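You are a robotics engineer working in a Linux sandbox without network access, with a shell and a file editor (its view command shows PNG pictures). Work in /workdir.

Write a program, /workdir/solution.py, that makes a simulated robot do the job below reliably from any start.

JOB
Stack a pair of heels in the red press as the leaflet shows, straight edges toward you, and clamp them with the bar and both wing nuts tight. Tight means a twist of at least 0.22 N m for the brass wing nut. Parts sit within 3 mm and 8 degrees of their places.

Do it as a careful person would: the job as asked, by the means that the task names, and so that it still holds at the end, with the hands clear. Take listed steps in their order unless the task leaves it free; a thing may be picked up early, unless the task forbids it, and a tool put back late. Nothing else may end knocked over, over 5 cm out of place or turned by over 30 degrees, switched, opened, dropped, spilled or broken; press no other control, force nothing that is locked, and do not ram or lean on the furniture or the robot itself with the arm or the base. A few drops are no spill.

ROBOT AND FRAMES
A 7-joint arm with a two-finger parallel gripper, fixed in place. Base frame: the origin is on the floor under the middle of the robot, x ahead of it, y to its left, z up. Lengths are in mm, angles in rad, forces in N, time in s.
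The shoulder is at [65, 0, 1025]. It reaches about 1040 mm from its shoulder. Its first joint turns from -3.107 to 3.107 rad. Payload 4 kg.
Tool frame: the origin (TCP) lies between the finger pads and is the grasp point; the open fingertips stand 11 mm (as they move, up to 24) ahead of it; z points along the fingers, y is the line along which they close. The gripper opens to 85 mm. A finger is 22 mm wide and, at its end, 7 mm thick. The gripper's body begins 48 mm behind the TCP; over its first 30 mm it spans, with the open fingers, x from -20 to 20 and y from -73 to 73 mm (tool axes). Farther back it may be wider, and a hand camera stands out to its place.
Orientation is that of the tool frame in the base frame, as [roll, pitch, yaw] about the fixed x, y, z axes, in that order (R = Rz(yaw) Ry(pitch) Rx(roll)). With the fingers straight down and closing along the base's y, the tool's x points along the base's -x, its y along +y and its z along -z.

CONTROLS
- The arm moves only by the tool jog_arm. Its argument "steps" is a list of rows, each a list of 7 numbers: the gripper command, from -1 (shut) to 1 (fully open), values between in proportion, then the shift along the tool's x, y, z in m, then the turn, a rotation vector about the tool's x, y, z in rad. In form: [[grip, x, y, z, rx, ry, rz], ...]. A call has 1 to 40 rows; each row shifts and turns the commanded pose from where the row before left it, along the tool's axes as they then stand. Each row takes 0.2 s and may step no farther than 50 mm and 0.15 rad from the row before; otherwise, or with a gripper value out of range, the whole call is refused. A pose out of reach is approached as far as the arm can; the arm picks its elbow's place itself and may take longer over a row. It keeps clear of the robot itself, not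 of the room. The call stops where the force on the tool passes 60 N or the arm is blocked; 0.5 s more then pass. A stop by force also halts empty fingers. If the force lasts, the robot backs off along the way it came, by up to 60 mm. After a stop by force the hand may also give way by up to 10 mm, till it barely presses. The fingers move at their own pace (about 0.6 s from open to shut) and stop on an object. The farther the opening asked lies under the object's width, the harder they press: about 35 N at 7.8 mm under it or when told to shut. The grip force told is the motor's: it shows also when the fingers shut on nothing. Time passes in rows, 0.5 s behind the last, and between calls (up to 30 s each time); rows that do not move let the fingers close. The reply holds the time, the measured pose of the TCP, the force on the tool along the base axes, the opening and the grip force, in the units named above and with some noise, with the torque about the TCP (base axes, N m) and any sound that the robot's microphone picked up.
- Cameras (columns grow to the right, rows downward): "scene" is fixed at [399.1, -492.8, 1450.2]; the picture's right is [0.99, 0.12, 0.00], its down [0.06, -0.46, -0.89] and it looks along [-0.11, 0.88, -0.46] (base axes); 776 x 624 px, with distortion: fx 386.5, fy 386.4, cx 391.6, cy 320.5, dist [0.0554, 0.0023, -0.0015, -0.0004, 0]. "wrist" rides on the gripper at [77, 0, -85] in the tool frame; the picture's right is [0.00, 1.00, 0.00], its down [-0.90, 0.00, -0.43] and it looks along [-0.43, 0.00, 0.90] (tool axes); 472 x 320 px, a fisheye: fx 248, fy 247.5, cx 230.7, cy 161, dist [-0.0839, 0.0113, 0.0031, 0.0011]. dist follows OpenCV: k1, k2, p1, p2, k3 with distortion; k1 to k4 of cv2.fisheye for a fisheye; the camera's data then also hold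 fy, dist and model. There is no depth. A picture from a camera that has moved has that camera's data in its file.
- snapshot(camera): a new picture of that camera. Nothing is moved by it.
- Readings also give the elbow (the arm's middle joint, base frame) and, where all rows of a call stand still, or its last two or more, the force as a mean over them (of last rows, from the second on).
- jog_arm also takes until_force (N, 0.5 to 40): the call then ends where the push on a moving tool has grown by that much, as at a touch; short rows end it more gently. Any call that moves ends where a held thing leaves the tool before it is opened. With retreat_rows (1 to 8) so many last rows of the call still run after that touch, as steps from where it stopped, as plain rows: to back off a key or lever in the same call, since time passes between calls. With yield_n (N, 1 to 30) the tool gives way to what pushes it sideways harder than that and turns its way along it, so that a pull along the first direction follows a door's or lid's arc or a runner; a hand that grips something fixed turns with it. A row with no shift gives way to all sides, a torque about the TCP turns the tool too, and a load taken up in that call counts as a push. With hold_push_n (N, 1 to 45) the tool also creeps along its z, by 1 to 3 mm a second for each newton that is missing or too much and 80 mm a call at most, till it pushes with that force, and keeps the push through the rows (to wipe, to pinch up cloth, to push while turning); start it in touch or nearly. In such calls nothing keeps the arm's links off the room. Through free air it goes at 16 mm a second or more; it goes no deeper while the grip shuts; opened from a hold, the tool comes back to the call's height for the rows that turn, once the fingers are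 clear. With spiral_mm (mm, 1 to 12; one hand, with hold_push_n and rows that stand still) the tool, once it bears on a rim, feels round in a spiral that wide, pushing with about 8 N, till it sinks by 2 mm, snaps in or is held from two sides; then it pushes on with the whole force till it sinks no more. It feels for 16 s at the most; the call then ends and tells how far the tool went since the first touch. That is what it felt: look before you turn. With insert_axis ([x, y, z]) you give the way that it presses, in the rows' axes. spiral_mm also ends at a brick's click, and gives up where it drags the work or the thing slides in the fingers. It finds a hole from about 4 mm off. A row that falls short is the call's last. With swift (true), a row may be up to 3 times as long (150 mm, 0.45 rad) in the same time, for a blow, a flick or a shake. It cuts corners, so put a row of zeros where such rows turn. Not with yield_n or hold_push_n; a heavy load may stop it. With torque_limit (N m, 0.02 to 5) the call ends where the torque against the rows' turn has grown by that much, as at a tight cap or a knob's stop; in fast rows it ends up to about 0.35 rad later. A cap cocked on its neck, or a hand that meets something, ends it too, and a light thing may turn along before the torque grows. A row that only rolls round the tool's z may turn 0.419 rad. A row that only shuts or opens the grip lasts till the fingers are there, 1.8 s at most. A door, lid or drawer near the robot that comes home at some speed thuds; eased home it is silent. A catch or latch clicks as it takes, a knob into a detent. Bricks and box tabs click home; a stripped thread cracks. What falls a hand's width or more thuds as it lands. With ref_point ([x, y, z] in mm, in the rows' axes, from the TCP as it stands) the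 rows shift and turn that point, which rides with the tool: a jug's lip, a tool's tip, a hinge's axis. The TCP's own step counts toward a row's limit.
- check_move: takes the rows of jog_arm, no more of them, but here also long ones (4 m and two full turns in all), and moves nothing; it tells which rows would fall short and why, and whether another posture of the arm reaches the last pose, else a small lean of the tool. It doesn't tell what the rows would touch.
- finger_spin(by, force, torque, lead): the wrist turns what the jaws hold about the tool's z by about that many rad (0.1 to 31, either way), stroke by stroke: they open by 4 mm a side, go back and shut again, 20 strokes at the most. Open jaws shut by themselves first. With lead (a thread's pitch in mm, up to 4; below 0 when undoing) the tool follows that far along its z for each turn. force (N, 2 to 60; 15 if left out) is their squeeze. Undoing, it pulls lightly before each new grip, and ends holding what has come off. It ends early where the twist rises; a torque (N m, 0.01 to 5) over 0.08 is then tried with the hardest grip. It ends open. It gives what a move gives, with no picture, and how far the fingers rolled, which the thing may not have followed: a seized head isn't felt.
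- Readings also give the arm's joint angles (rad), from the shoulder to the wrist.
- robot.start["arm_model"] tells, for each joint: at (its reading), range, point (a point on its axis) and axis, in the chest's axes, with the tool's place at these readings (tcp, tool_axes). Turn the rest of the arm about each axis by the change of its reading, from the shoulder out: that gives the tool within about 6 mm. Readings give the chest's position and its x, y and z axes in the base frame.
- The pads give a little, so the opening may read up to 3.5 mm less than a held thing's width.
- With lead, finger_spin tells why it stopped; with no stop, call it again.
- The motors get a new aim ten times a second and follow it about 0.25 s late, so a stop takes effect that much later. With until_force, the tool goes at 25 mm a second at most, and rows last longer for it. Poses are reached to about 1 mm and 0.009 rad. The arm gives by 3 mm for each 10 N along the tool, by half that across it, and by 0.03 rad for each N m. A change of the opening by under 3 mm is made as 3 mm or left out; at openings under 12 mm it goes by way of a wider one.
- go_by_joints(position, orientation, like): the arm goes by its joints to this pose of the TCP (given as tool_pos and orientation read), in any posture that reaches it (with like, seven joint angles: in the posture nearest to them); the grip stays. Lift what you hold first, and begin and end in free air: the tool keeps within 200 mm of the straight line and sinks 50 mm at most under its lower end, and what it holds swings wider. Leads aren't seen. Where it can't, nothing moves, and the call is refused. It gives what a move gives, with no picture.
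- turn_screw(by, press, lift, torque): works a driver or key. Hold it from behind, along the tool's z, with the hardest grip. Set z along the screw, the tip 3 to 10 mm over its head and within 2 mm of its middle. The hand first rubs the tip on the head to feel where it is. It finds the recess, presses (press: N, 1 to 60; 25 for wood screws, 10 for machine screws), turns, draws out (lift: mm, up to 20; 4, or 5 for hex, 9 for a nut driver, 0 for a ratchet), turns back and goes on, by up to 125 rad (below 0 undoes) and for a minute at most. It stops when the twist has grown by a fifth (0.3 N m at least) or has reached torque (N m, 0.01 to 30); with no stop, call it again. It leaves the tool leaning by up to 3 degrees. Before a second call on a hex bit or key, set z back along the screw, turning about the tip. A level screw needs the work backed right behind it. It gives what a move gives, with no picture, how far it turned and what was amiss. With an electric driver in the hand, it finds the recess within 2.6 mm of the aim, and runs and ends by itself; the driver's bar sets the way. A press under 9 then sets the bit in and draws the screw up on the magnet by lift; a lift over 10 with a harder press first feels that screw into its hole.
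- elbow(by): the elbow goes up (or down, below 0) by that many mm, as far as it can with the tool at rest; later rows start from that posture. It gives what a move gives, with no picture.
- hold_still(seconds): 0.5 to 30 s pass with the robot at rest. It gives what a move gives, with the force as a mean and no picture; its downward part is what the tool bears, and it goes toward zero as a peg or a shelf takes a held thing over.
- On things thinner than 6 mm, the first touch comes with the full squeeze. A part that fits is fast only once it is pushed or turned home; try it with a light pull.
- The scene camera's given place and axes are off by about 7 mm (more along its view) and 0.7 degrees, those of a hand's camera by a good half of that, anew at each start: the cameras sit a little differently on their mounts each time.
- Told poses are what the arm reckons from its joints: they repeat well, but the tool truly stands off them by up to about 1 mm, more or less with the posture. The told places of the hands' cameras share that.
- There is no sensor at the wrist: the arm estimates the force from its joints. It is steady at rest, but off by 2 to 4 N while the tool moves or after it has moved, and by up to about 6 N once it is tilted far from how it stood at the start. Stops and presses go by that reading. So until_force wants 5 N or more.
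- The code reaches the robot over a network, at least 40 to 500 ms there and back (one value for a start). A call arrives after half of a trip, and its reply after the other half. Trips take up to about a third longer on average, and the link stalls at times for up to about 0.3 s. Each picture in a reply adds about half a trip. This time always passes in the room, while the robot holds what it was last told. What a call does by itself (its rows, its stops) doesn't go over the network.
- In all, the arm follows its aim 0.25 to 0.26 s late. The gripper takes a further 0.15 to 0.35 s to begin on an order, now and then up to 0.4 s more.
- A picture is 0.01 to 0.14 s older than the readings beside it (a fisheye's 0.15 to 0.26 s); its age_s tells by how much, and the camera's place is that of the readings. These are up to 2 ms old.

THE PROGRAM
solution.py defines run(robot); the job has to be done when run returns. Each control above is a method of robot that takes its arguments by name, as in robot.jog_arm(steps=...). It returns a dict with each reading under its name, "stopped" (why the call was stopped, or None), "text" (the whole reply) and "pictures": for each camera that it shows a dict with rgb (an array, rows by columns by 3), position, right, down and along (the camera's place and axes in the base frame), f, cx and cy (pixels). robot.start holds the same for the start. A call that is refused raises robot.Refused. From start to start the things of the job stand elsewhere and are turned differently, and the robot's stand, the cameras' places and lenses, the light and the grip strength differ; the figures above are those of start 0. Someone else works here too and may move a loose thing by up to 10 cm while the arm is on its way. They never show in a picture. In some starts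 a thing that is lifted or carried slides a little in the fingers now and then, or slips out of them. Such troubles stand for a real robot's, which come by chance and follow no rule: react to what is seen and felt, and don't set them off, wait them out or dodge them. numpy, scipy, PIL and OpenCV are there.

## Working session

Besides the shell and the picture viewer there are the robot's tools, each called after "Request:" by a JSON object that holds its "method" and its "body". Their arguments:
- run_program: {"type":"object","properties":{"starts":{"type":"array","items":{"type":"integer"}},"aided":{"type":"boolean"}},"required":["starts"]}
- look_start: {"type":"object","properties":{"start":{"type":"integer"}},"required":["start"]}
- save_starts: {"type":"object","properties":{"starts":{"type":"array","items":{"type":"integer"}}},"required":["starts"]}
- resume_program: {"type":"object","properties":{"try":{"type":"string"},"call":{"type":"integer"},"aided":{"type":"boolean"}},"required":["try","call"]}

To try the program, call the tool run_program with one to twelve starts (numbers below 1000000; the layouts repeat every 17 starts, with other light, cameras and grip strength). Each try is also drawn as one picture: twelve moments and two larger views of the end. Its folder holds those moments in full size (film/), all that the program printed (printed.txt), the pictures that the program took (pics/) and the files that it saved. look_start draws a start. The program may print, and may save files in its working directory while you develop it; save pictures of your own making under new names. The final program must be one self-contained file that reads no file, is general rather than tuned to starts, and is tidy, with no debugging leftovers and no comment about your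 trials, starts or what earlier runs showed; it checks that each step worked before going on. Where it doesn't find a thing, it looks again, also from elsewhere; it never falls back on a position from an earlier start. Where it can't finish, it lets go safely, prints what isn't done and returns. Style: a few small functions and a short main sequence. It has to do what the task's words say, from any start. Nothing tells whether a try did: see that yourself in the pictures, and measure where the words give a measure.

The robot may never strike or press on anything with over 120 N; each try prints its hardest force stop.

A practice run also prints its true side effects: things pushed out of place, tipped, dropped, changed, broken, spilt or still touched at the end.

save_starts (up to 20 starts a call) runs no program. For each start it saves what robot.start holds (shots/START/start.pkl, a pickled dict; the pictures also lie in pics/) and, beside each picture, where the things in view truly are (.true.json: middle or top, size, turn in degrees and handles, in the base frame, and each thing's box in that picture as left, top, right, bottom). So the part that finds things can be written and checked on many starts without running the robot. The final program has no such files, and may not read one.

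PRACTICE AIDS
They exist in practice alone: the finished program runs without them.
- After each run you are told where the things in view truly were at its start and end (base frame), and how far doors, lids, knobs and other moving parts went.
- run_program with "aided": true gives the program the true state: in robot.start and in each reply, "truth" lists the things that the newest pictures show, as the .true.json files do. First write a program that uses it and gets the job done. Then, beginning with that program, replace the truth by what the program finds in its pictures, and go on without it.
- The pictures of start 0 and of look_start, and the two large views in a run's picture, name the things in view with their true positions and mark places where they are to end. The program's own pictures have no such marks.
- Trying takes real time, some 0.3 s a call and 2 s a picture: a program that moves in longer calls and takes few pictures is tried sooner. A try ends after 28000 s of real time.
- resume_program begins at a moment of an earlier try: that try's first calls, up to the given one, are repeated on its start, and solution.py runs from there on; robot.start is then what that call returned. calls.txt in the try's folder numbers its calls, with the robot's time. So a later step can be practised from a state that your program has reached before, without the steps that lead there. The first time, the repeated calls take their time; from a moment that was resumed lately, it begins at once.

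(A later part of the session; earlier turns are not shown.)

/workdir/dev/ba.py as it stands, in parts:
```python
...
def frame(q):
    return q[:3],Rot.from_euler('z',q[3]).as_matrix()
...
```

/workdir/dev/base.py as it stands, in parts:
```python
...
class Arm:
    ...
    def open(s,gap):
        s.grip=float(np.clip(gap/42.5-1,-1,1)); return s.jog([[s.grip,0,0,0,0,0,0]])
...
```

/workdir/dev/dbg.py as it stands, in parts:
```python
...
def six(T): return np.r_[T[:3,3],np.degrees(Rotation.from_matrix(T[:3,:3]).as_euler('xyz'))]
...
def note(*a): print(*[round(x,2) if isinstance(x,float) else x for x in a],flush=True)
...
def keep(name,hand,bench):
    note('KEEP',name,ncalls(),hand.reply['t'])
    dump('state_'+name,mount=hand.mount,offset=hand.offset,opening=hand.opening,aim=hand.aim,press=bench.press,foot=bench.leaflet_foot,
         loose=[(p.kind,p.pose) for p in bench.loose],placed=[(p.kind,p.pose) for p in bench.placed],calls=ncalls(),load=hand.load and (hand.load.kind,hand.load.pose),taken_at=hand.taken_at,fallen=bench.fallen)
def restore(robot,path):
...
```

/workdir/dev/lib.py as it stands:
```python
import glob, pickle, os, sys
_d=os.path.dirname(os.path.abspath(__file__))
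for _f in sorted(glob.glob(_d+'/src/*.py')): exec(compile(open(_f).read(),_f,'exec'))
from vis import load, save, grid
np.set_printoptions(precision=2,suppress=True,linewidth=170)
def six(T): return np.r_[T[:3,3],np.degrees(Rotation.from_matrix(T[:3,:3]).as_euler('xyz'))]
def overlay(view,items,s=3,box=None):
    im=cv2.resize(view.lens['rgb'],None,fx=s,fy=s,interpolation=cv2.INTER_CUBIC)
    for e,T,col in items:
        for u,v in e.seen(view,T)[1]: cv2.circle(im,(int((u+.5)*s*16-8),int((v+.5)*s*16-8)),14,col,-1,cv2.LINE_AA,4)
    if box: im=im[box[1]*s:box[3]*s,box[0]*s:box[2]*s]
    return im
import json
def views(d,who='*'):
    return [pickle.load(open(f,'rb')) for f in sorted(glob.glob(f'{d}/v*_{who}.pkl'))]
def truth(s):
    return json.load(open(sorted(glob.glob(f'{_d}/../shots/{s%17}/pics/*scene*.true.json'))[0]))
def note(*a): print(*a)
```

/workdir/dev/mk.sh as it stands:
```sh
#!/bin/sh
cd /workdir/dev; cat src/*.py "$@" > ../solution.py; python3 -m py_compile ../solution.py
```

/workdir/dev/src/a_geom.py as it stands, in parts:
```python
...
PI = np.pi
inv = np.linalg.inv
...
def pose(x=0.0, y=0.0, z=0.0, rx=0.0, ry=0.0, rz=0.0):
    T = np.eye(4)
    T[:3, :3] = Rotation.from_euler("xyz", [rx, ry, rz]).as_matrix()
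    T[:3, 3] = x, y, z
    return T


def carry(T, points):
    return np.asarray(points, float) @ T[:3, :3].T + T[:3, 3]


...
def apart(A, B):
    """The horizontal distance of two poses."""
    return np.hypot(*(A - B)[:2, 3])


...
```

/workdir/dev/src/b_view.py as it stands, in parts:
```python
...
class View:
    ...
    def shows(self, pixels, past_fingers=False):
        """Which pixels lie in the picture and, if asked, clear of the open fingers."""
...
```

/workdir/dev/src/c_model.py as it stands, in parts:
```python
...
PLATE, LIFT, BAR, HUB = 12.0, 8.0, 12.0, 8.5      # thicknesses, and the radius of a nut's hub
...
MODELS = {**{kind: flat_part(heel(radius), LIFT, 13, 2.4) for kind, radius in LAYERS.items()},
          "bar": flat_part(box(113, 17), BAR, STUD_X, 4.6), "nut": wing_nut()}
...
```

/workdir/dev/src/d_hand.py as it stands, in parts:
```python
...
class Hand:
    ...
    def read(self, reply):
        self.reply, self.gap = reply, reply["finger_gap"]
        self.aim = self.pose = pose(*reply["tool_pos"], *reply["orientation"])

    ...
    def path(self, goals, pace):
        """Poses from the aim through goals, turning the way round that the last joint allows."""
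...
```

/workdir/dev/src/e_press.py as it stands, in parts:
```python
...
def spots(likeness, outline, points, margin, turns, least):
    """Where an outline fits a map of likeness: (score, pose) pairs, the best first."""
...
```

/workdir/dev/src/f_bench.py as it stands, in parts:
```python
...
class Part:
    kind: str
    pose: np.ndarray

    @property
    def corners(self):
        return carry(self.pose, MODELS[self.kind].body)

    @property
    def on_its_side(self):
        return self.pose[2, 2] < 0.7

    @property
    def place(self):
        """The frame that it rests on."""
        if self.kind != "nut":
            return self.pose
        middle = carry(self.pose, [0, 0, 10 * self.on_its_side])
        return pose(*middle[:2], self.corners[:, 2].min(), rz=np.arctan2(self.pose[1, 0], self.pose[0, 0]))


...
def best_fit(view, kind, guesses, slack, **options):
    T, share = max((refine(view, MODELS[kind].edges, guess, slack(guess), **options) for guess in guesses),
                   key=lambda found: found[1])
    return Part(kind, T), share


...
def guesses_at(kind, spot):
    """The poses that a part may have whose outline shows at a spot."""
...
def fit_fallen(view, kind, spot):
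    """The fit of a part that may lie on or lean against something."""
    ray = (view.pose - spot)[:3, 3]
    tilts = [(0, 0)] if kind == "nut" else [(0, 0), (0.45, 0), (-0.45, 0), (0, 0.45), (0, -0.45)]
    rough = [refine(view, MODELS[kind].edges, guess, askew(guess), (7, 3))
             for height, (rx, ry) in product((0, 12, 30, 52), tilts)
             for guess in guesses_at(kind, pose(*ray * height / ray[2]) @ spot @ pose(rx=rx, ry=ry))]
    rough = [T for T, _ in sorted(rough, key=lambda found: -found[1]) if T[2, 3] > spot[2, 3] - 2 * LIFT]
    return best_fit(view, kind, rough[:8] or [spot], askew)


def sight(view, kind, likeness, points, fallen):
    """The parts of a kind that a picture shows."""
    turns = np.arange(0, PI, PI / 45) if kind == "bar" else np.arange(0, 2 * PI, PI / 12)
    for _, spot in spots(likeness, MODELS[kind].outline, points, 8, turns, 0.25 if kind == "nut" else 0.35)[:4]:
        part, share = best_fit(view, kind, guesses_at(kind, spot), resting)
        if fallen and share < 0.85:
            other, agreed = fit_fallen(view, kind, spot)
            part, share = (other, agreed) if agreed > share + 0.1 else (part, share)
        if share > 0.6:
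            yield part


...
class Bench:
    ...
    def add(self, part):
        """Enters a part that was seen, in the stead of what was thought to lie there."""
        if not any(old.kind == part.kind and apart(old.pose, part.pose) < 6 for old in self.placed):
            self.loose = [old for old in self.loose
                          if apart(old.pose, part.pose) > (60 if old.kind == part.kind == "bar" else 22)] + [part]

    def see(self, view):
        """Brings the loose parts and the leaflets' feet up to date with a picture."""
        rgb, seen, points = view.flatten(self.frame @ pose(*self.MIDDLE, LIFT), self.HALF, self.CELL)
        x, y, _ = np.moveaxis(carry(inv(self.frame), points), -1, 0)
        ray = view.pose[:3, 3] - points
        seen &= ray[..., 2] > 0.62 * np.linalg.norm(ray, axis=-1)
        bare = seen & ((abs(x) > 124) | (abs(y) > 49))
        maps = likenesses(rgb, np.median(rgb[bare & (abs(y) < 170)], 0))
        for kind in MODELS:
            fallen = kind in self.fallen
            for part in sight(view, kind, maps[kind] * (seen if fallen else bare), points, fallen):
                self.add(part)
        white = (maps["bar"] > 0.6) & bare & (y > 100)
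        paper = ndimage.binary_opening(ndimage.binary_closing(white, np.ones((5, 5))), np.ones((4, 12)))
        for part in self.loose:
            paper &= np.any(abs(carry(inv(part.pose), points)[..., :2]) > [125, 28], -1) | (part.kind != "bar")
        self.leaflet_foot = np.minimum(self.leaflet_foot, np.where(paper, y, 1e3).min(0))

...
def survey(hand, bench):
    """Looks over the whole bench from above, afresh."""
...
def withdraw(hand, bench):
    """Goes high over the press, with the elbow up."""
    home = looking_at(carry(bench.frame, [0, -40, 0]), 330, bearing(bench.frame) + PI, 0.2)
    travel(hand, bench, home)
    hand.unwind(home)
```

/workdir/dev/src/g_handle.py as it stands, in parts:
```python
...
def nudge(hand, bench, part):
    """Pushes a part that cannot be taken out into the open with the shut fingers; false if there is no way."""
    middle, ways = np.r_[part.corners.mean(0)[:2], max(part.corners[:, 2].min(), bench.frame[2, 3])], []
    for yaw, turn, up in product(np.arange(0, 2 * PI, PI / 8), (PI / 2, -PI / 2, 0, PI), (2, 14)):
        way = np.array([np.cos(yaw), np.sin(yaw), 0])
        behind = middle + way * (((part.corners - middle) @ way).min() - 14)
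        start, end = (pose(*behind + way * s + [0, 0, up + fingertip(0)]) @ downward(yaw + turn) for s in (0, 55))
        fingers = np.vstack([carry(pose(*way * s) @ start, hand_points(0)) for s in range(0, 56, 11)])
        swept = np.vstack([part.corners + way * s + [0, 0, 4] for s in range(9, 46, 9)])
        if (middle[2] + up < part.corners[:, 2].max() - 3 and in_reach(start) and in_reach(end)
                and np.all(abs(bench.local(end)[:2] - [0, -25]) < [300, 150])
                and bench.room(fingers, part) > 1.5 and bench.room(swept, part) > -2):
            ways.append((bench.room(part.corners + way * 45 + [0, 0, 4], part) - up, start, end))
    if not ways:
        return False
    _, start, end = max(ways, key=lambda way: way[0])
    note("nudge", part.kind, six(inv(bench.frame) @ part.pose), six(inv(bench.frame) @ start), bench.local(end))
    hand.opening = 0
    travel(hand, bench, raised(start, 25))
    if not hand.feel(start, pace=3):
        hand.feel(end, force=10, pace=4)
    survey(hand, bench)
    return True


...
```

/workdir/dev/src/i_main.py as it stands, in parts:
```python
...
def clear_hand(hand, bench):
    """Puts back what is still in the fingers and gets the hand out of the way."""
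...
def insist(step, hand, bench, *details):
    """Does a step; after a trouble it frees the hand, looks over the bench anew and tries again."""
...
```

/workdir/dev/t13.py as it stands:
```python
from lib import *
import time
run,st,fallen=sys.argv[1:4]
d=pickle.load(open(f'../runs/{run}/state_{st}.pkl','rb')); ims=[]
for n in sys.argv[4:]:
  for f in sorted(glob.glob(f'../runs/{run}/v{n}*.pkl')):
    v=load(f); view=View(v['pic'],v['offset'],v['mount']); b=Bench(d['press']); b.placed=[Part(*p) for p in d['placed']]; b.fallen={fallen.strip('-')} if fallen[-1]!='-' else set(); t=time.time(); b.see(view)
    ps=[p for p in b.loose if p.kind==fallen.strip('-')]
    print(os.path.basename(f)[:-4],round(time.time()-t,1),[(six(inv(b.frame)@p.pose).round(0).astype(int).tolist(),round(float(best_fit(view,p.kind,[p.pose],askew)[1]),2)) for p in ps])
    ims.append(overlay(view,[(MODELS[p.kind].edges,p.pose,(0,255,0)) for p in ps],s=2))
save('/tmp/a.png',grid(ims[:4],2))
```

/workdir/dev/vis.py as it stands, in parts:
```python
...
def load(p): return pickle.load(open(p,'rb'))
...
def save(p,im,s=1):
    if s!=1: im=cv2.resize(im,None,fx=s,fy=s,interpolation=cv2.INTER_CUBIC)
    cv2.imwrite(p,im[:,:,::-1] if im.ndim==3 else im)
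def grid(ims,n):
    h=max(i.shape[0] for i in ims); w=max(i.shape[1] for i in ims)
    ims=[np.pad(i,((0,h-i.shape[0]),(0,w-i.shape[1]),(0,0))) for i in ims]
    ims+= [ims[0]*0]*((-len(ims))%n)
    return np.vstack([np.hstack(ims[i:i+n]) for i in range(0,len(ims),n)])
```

View /workdir/start0/pics/000_scene.png

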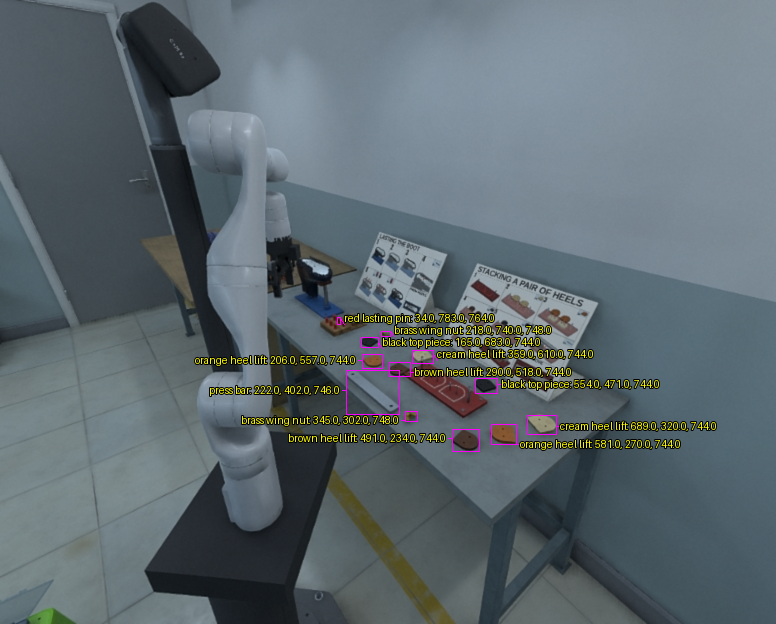

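```bash
cd /workdir/dev && python3 - <<'E'
import re
p='src/f_bench.py'; s=open(p).read()
s=s.replace('''def sight(view, kind, likeness, points, fallen):
    """The parts of a kind that a picture shows."""
    turns = np.arange(0, PI, PI / 45) if kind == "bar" else np.arange(0, 2 * PI, PI / 12)
    for _, spot in spots(likeness, MODELS[kind].outline, points, 8, turns, 0.25 if kind == "nut" else 0.35)[:4]:
        part, share = best_fit(view, kind, guesses_at(kind, spot), resting)
        if fallen and share < 0.85:
            other, agreed = fit_fallen(view, kind, spot)
            part, share = (other, agreed) if agreed > share + 0.1 else (part, share)
        if share > 0.6:
            yield part
''','''def in_line(view, point, parts):
    """Whether a point shows at the same spot of a picture as one of some parts."""
    ray = point - view.pose[:3, 3]
    return any(np.linalg.norm(np.cross(ray, part.middle - point)) < 14 * np.linalg.norm(ray) for part in parts)


def sight(view, kind, likeness, points, fallen, known):
    """The parts of a kind that a picture shows, besides the known ones."""
    turns = np.arange(0, PI, PI / 45) if kind == "bar" else np.arange(0, 2 * PI, PI / 12)
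    for _, spot in spots(likeness, MODELS[kind].outline, points, 8, turns, 0.25 if kind == "nut" else 0.35)[:4]:
        if in_line(view, spot[:3, 3], known):
            continue
        part, share = best_fit(view, kind, guesses_at(kind, spot), resting)
        if fallen and share < 0.85:
            other, agreed = fit_fallen(view, kind, spot)
            part, share = (other, agreed) if agreed > share + 0.1 else (part, share)
        if share > 0.6 and not in_line(view, part.middle, known):
            yield part
''')
s=s.replace('''    @property
    def on_its_side(self):''','''    @property
    def middle(self):
        return carry(self.pose, [0, 0, np.ptp(MODELS[self.kind].body[:, 2]) / 2])

    @property
    def on_its_side(self):''')
s=s.replace('''        if not any(old.kind == part.kind and apart(old.pose, part.pose) < 6 for old in self.placed):
            self.loose = [old for old in self.loose
                          if apart(old.pose, part.pose) > (60 if old.kind == part.kind == "bar" else 22)] + [part]
''','''        self.loose = [old for old in self.loose
                      if apart(old.pose, part.pose) > (60 if old.kind == part.kind == "bar" else 22)] + [part]
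''')
s=s.replace('''            fallen = kind in self.fallen
            for part in sight(view, kind, maps[kind] * (seen if fallen else bare), points, fallen):
''','''            fallen, known = kind in self.fallen, [part for part in self.placed if part.kind == kind]
            for part in sight(view, kind, maps[kind] * (seen if fallen else bare), points, fallen, known):
''')
open(p,'w').write(s)
E
ls ../runs/025_start1/*.pkl | sed 's/.*\///' | tr '\n' ' '; grep -n "" ../runs/025_start1/printed.txt | tail -40 | cut -c1-220
```

```text
state_step0.pkl state_step1.pkl state_step2.pkl state_step3.pkl state_trouble113.pkl state_trouble192.pkl state_trouble227.pkl state_trouble274.pkl state_trouble293.pkl state_trouble312.pkl state_trouble331.pkl state_trouble350.pkl state_trouble94.pkl v001_find_press.pkl v002_calibrate.pkl v003_calibrate.pkl v004_calibrate.pkl v005_calibrate.pkl v006_calibrate.pkl v007_calibrate.pkl v008_calibrate.pkl v009_calibrate.pkl v010_calibrate.pkl v011_survey.pkl v012_survey.pkl v013_survey.pkl v014_survey.pkl v015_close_in.pkl v016_close_in.pkl v017_line_up.pkl v018_line_up.pkl v019_close_in.pkl v020_close_in.pkl v021_close_in.pkl v022_close_in.pkl v023_survey.pkl v024_survey.pkl v025_survey.pkl v026_survey.pkl v027_close_in.pkl v028_survey.pkl v029_survey.pkl v030_survey.pkl v031_survey.pkl v032_close_in.pkl v033_close_in.pkl v034_close_in.pkl v035_close_in.pkl v036_line_up.pkl v037_line_up.pkl v038_close_in.pkl v039_close_in.pkl v040_close_in.pkl v041_close_in.pkl v042_survey.pkl v043_survey.pkl v044_survey.pkl v045_survey.pkl v046_close_in.pkl v047_close_in.pkl v048_close_in.pkl v049_survey.pkl v050_survey.pkl v051_survey.pkl v052_survey.pkl v053_close_in.pkl v054_close_in.pkl v055_close_in.pkl v056_line_up.pkl v057_line_up.pkl v058_line_up.pkl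 v059_survey.pkl v060_survey.pkl v061_survey.pkl v062_survey.pkl v063_close_in.pkl v064_survey.pkl v065_survey.pkl v066_survey.pkl v067_survey.pkl v068_close_in.pkl v069_survey.pkl v070_survey.pkl v071_survey.pkl v072_survey.pkl v073_close_in.pkl v074_survey.pkl v075_survey.pkl v076_survey.pkl v077_survey.pkl v078_close_in.pkl 27:down cream 1 [ 0.19  0.16  0.82  0.16  0.05 -0.49] [0.5, -1.3, 1.1] 261.9
28:KEEP step2 165 264.1
29:shift orange yaw 3.14 w 57.5 lean 0 [-21.37 -81.41] [-180.  -65.] 1.57
30:near orange 0.97 [ 0.01 -0.08 -0.07  0.    0.   -0.03]
31:took orange level -0.21 gap 57.6 57.5 at [-21.69 -81.48] 281.1
32:near orange 0.97 [-0.07  0.08 -0.05  0.    0.    0.16]
33:took orange level -0.28 gap 57.2 57.5 at [-180.52  -64.61] 309.2
34:stack ('orange', -1): the arm did not get there (stopped in row 24: the held thing left the tool; the commanded pose is now the measured one)
35:KEEP trouble192 192 314.3
36:not there orange
37:shift orange yaw 3.14 w 57.5 lean 0 [-294.05  -42.96] [-240.  -30.] 0.52
38:near orange 0.97 [-0.1   0.05 -0.1   0.    0.   -0.25]
39:took orange level -0.1 gap 57.6 57.5 at [-294.55  -42.71] 370.5
40:stack ('orange', -1): the arm did not get there (stopped in row 13: the held thing left the tool; the commanded pose is now the measured one)
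41:KEEP trouble227 227 373.9
42:not there orange
43:near orange 1.0 [-0.19 -0.15 -0.04  0.    0.    0.03]
44:took orange level -0.34 gap 57.2 57.5 at [-240.79  -25.47] 428.2
45: line_up 0.91 slip [ 0.05  0.3  -0.26 -0.08  0.17 -0.11] off [-0.58  0.87 36.91 -0.26 -0.06 -0.09] lag [ 0.18 -0.75]
46: line_up 0.93 slip [ 0.39  0.64 -0.23 -0.06  0.09 -0.13] off [-0.43 -0.71 27.4  -0.24 -0.03 -0.17] lag [ 1.11 -0.76]
47: line_up 0.96 slip [ 0.46  0.22 -0.35 -0.05  0.03  0.01] off [ 0.44  0.17 27.25 -0.22 -0.08  0.  ] lag [ 0.36 -0.63]
48:down orange -1 [ 0.51  0.52  0.15 -0.22 -0.08  0.  ] [-0.6, 0.7, 2.9] 446.9
49:KEEP step3 274 448.9
50:stack ('orange', 1): no orange part was found that can be taken
51:KEEP trouble274 274 448.9
52:not there orange
53:stack ('orange', 1): no orange part was found that can be taken
54:KEEP trouble293 293 481.9
55:not there orange
56:stack ('orange', 1): no orange part was found that can be taken
57:KEEP trouble312 312 516.2
58:shift orange yaw 0 w 57.5 lean 0 [-81.37 -78.7 ] [-180.  -65.] -0.52
59:not there orange
60:stack ('orange', 1): no orange part was found that can be taken
61:KEEP trouble331 331 548.4
62:shift orange yaw 0 w 57.5 lean 0 [-81.57 -78.56] [-180.  -65.] -0.52
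63:not there orange
64:stack ('orange', 1): no orange part was found that can be taken
65:KEEP trouble350 350 578.7
66:Stopped, as no orange part was found that can be taken. Not done: [('stack', 'orange', 1), ('stack', 'brown', -1), ('stack', 'brown', 1), ('stack', 'black', -1), ('stack', 'black', 1), ('stack', 'bar', -1), ('start_nu
```

```bash
cd /workdir/dev && python3 t13.py 025_start1 trouble293 orange 059 060 061 062 063 064 065 066 067 068 073 078
```

```text
v059_survey 3.2 [([-75, -78, 0, -9, 11, -113], 0.88)]
v060_survey 1.9 []
v061_survey 2.7 []
v062_survey 4.4 [([-87, -78, -7, 0, 13, -113], 0.81)]
v063_close_in 2.8 [([-76, -77, 6, -4, 12, -114], 1.0)]
v064_survey 3.2 [([-76, -77, 3, -11, 11, -114], 0.83)]
v065_survey 1.9 []
v066_survey 2.5 []
v067_survey 4.5 [([-86, -78, -5, 0, 14, -113], 0.83)]
v068_close_in 2.7 [([-76, -78, 6, -4, 12, -114], 1.0)]
v073_close_in 3.4 [([-77, -78, 5, -5, 11, -114], 0.95)]
v078_close_in 3.7 [([-77, -78, 5, -5, 11, -114], 0.96)]
```

```bash
cd /workdir/dev && python3 - <<'E'
p='src/f_bench.py'; s=open(p).read()
s=s.replace('''    return best_fit(view, kind, rough[:8] or [spot], askew)
''','''    part, share = best_fit(view, kind, rough[:8] or [spot], askew)
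    sunk = max(0, spot[2, 3] - LIFT - part.corners[:, 2].min())
    return Part(kind, pose(*ray * sunk / ray[2]) @ part.pose), share
''')
open(p,'w').write(s)
p='src/g_handle.py'; s=open(p).read()
s=s.replace('''    middle, ways = np.r_[part.corners.mean(0)[:2], max(part.corners[:, 2].min(), bench.frame[2, 3])], []''','''    middle, ways = np.r_[part.middle[:2], max(part.corners[:, 2].min(), bench.frame[2, 3])], []''')
open(p,'w').write(s)
E
python3 t13.py 025_start1 trouble293 orange 059 062 063 064 067
python3 - <<'E'
import pickle
d=pickle.load(open('/workdir/runs/025_start1/state_trouble293.pkl','rb')); print(d.keys(), d['calls'], [k for k,_ in d['loose']],[k for k,_ in d['placed']])
E
sed -n 290,296p ../runs/025_start1/calls.txt | cut -c1-150
cat > e19.py <<'E'

def run(robot):
    hand,bench=restore(robot,'025_start1/state_trouble293')
    bench.fallen={'orange'}
    clear_hand(hand,bench); survey(hand,bench)
    note([(p.kind, *six(inv(bench.frame)@p.pose).round().astype(int).tolist()) for p in bench.loose])
    insist(stack,hand,bench,'orange',1)
    keep('step4',hand,bench)
    withdraw(hand,bench)
E
./mk.sh dbg.py e19.py
```

```text
v059_survey 3.2 [([-77, -78, 7, -9, 11, -113], 0.85)]
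v062_survey 3.9 [([-78, -79, 7, 0, 13, -113], 0.76)]
v063_close_in 2.5 [([-77, -78, 6, -4, 12, -114], 1.0)]
v064_survey 3.4 [([-77, -78, 8, -11, 11, -114], 0.84)]
v067_survey 4.6 [([-77, -79, 7, 0, 14, -113], 0.75)]
dict_keys(['mount', 'offset', 'opening', 'aim', 'press', 'foot', 'loose', 'placed', 'calls', 'load', 'taken_at']) 293 ['brown', 'black', 'black', 'nut', 'nut', 'brown', 'bar'] ['cream', 'cream', 'orange']
290 473.7 s snapshot
291 480.9 s jog_arm
292 481.9 s jog_arm
293 481.9 s snapshot
294 483.8 s jog_arm
295 489.6 s jog_arm
296 490.6 s go_by_joints
```

Request:
{"method": "resume_program", "body": {"try": "025_start1", "call": 293}}

```text
start 1: the program ran to its end; ended at 590 s after 58 calls; force stops 0; side effects: none; picture: runs/026_start1/film.png
truly, at the start (base frame, mm): cream heel lift middle [280.0, 457.0, 744.0], turned 15.0 degrees; cream heel lift middle [501.0, 158.0, 744.0], turned -153.0 degrees; orange heel lift middle [359.0, 328.0, 744.0], turned 46.0 degrees; orange heel lift middle [193.0, 548.0, 744.0], turned 84.0 degrees; brown heel lift middle [185.0, 397.0, 744.0], turned -105.0 degrees; brown heel lift middle [733.0, 232.0, 744.0], turned 29.0 degrees; black top piece middle [641.0, 289.0, 744.0], turned 154.0 degrees; black top piece middle [538.0, 415.0, 744.0], turned -8.0 degrees; press bar middle [299.0, 262.0, 746.0], turned -48.0 degrees; brass wing nut middle [368.0, 534.0, 748.0], turned -127.0 degrees; brass wing nut middle [541.0, 261.0, 748.0], turned 142.0 degrees
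truly, at the end (base frame, mm): cream heel lift middle [408.0, 399.0, 756.0], turned -47.0 degrees; cream heel lift middle [462.0, 344.0, 756.0], turned 135.0 degrees; orange heel lift middle [462.0, 344.0, 764.0], turned -45.0 degrees; orange heel lift middle [408.0, 399.0, 764.0], turned -45.0 degrees; brown heel lift middle [185.0, 397.0, 744.0], turned -105.0 degrees; brown heel lift middle [733.0, 232.0, 744.0], turned 29.0 degrees; black top piece middle [641.0, 289.0, 744.0], turned 154.0 degrees; black top piece middle [538.0, 415.0, 744.0], turned -8.0 degrees; press bar middle [299.0, 262.0, 746.0], turned -48.0 degrees; brass wing nut middle [368.0, 534.0, 748.0], turned -127.0 degrees; brass wing nut middle [541.0, 261.0, 748.0], turned 142.0 degrees; heel leaflet middle [628.0, 566.0, 873.0], turned -46.0 degrees
[('brown', 310, 114, 0, 0, 0, 74), ('black', 42, 106, 0, 0, 0, 38), ('black', 204, 90, 0, 0, 0, -161), ('orange', -77, -78, 7, 0, 15, -113), ('brown', -194, -157, 0, 0, 0, -59), ('bar', -18, -171, 0, 0, 0, 177), ('nut', 154, -11, 8, 90, -1, -172), ('nut', -151, 70, 8, 90, -2, -81)]
shift orange yaw 0 w 57.5 lean 0 [-77.07 -78.31] [-180.  -65.] -0.52
near orange 1.0 [ 0.13  0.27 -0.08  0.29  0.16 -0.04]
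took orange level 0.0 gap 57.6 57.5 at [ -77.  -77.    6.   -5.   11. -114.] 534.1
near orange 0.96 [-0.16  0.13 -0.06  0.    0.   -0.  ]
took orange level 0.27 gap 57.2 57.5 at [-179.  -64.   -0.    0.    0. -143.] 561.7
 line_up 0.92 slip [-0.01  0.61 -0.37  0.28  0.04 -0.31] off [ 1.02 -0.38 36.1   0.4   0.09 -0.45] lag [-0.24  1.71]
 line_up 0.91 slip [ 0.15  0.88  0.06  0.21  0.07 -0.3 ] off [-0.36 -0.53 26.25  0.33  0.12 -0.42] lag [0.68 1.93]
 line_up 0.96 slip [ 0.03  0.54 -0.11  0.2   0.09 -0.22] off [-0.34 -0.11 25.64  0.32  0.15 -0.34] lag [0.75 1.66]
down orange 1 [ 0.01  0.06  0.14  0.2   0.15 -0.34] [0.4, -0.1, 3.3] 580.7
KEEP step4 348 582.9
```

```bash
cd /workdir && head -28 runs/025_start1/printed.txt | cut -c1-220; ls runs/026_start1 runs/026_start1/film
```

```text
[('orange', -294, -43), ('brown', 310, 114), ('black', 42, 105), ('black', 204, 90), ('cream', 195, -102), ('cream', -167, -49), ('orange', -20, -82), ('brown', -194, -157), ('bar', -19, -171), ('nut', 153, -2), ('nut', 
KEEP step0 43 61.1
near cream 0.95 [ 0.01 -0.19  0.01  0.    0.    0.4 ]
took cream level -0.21 gap 58.8 59.0 at [-168.32  -48.74] 85.4
 line_up 0.95 slip [-0.07  0.17 -0.3   0.26 -0.13  0.15] off [ 0.02  1.71 44.83  0.25 -0.13  0.5 ] lag [-1.1  -0.93]
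 line_up 0.93 slip [ 0.32  0.34 -0.1   0.16 -0.26  0.21] off [ 0.36  0.09 34.59  0.15 -0.25  0.57] lag [-0.91 -0.62]
down cream -1 [ 0.36  0.52  0.09  0.15 -0.25  0.57] [0.4, 0.1, 2.1] 98.8
KEEP step1 67 101.0
shift cream yaw 0 w 59.0 lean 0 [ 194.92 -101.98] [ 180. -100.] 1.05
near cream 0.96 [-0.35  0.07 -0.06  0.    0.   -0.08]
took cream level -0.31 gap 58.8 59.0 at [ 195.38 -101.16] 117.3
near cream 0.95 [ 0.34 -0.03 -0.02  0.    0.   -0.04]
took cream level -0.4 gap 58.8 59.0 at [ 181.33 -100.22] 145.6
stack ('cream', 1): the arm did not get there (stopped in row 12: the held thing left the tool; the commanded pose is now the measured one)
KEEP trouble94 94 148.5
shift cream yaw 1.57 w 60.0 lean 0 [  16.87 -121.52] [ 150. -135.] 0.52
not there cream
stack ('cream', 1): no cream part was found that can be taken
KEEP trouble113 113 179.0
shift cream yaw 2.37 w 70.37 lean 0.3 [  16.87 -121.25] [ 150. -135.] 0.52
near cream 0.59 [-0.34  0.33 -0.01  0.    0.    0.32]
took cream level -0.41 gap 70.4 70.37 at [  20.54 -121.65] 219.2
near cream 0.95 [-0.13 -0.1  -0.06  0.    0.   -0.24]
took cream level -0.26 gap 58.8 59.0 at [ 146.7  -135.52] 244.8
 line_up 0.86 slip [-1.18  0.73 -1.53 -0.59 -0.73  0.21] off [-0.89  1.58 44.21 -0.47 -0.63  0.02] lag [-1.26 -0.11]
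 line_up 0.87 slip [-1.41  0.68 -1.52 -0.66 -0.62  0.29] off [-0.06 -0.23 35.43 -0.12  0.34 -0.31] lag [-1.12  0.06]
down cream 1 [ 0.19  0.16  0.82  0.16  0.05 -0.49] [0.5, -1.3, 1.1] 261.9
KEEP step2 165 264.1
runs/026_start1:
calls.txt
film
film.png
pics
printed.txt
solution.py
state_step4.pkl
v001_survey.pkl
v002_survey.pkl
v003_survey.pkl
v004_survey.pkl
v005_close_in.pkl
v006_look_again.pkl
v007_close_in.pkl
v008_look_again.pkl
v009_line_up.pkl
v010_line_up.pkl
v011_line_up.pkl

runs/026_start1/film:
00_0s.png
01_24s.png
02_47s.png
03_79s.png
04_106s.png
05_143s.png
06_183s.png
07_233s.png
08_301s.png
09_401s.png
10_499s.png
11_590s.png
```

View /workdir/runs/026_start1/film.png

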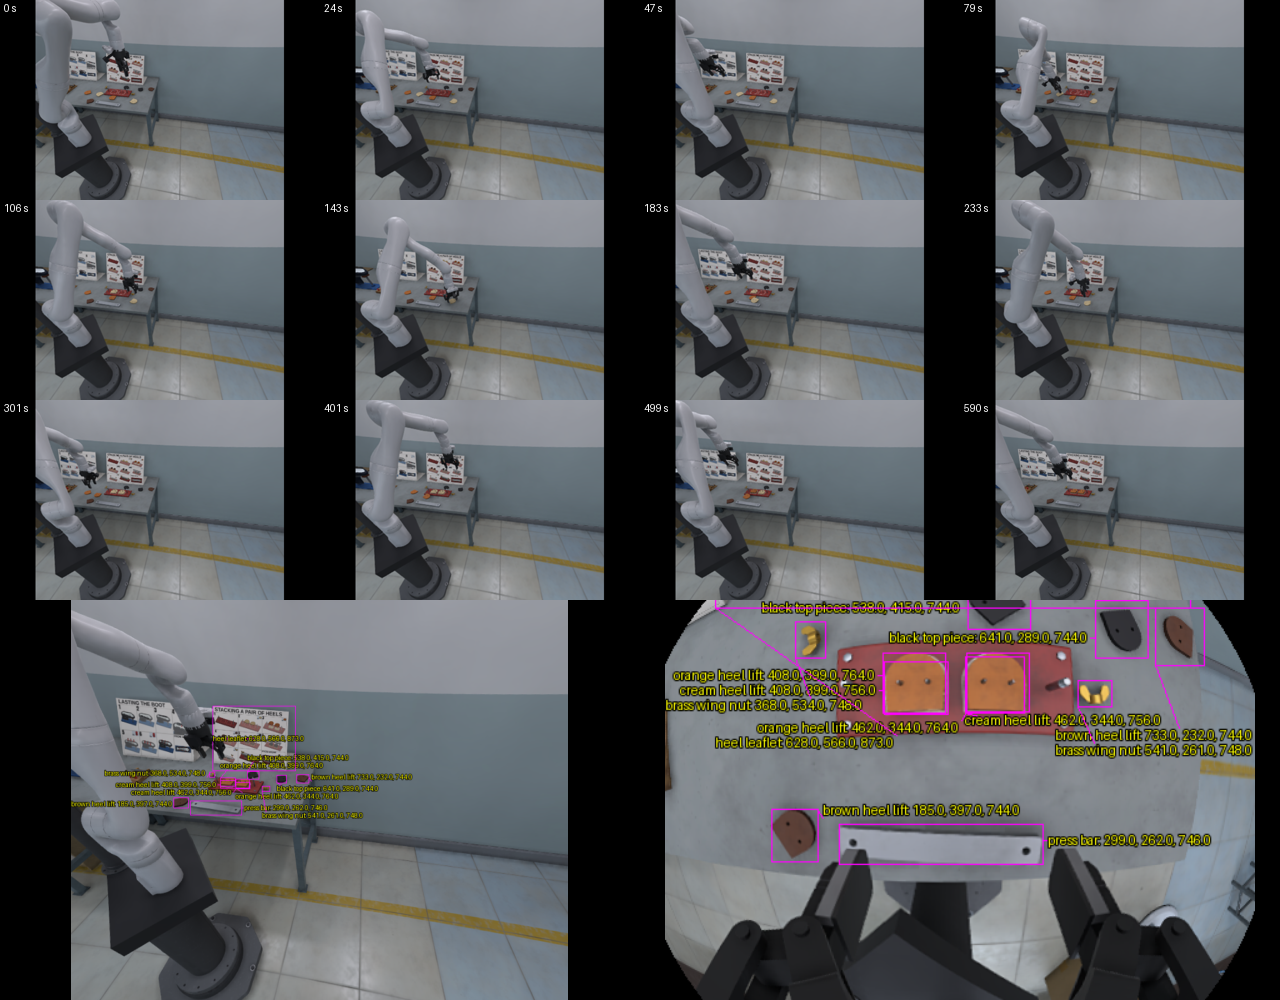

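```bash
cd /workdir/dev && python3 - <<'E'
from lib import *
ims=[]
for n in ['020','022','033','035']:
    f=glob.glob(f'../runs/025_start1/v{n}*.pkl')[0]
    im=load(f)['pic']['rgb'][90:290,110:350]
    im=cv2.resize(im,None,fx=2.7,fy=2.7,interpolation=cv2.INTER_CUBIC)
    cv2.putText(im,os.path.basename(f)[:-4],(5,20),0,.6,(255,255,0),2); ims.append(im)
save('/tmp/a.png',grid(ims,2))
E
```

```text
(no output)
```

View /tmp/a.png

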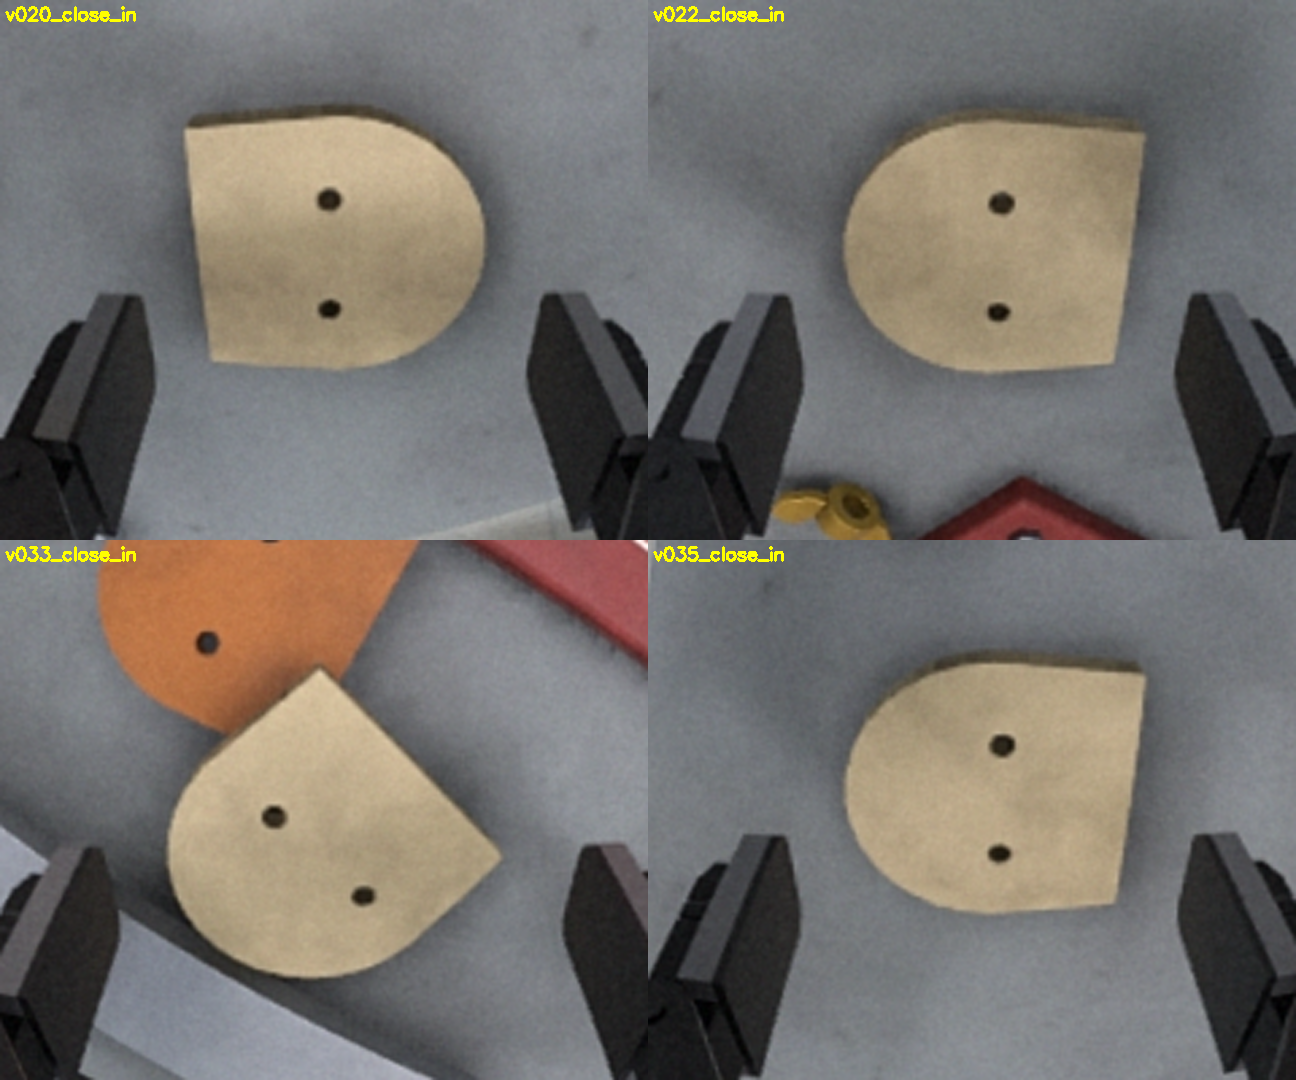

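```bash
cd /workdir/dev && ./mk.sh dbg.py
```

```text
(no output)
```

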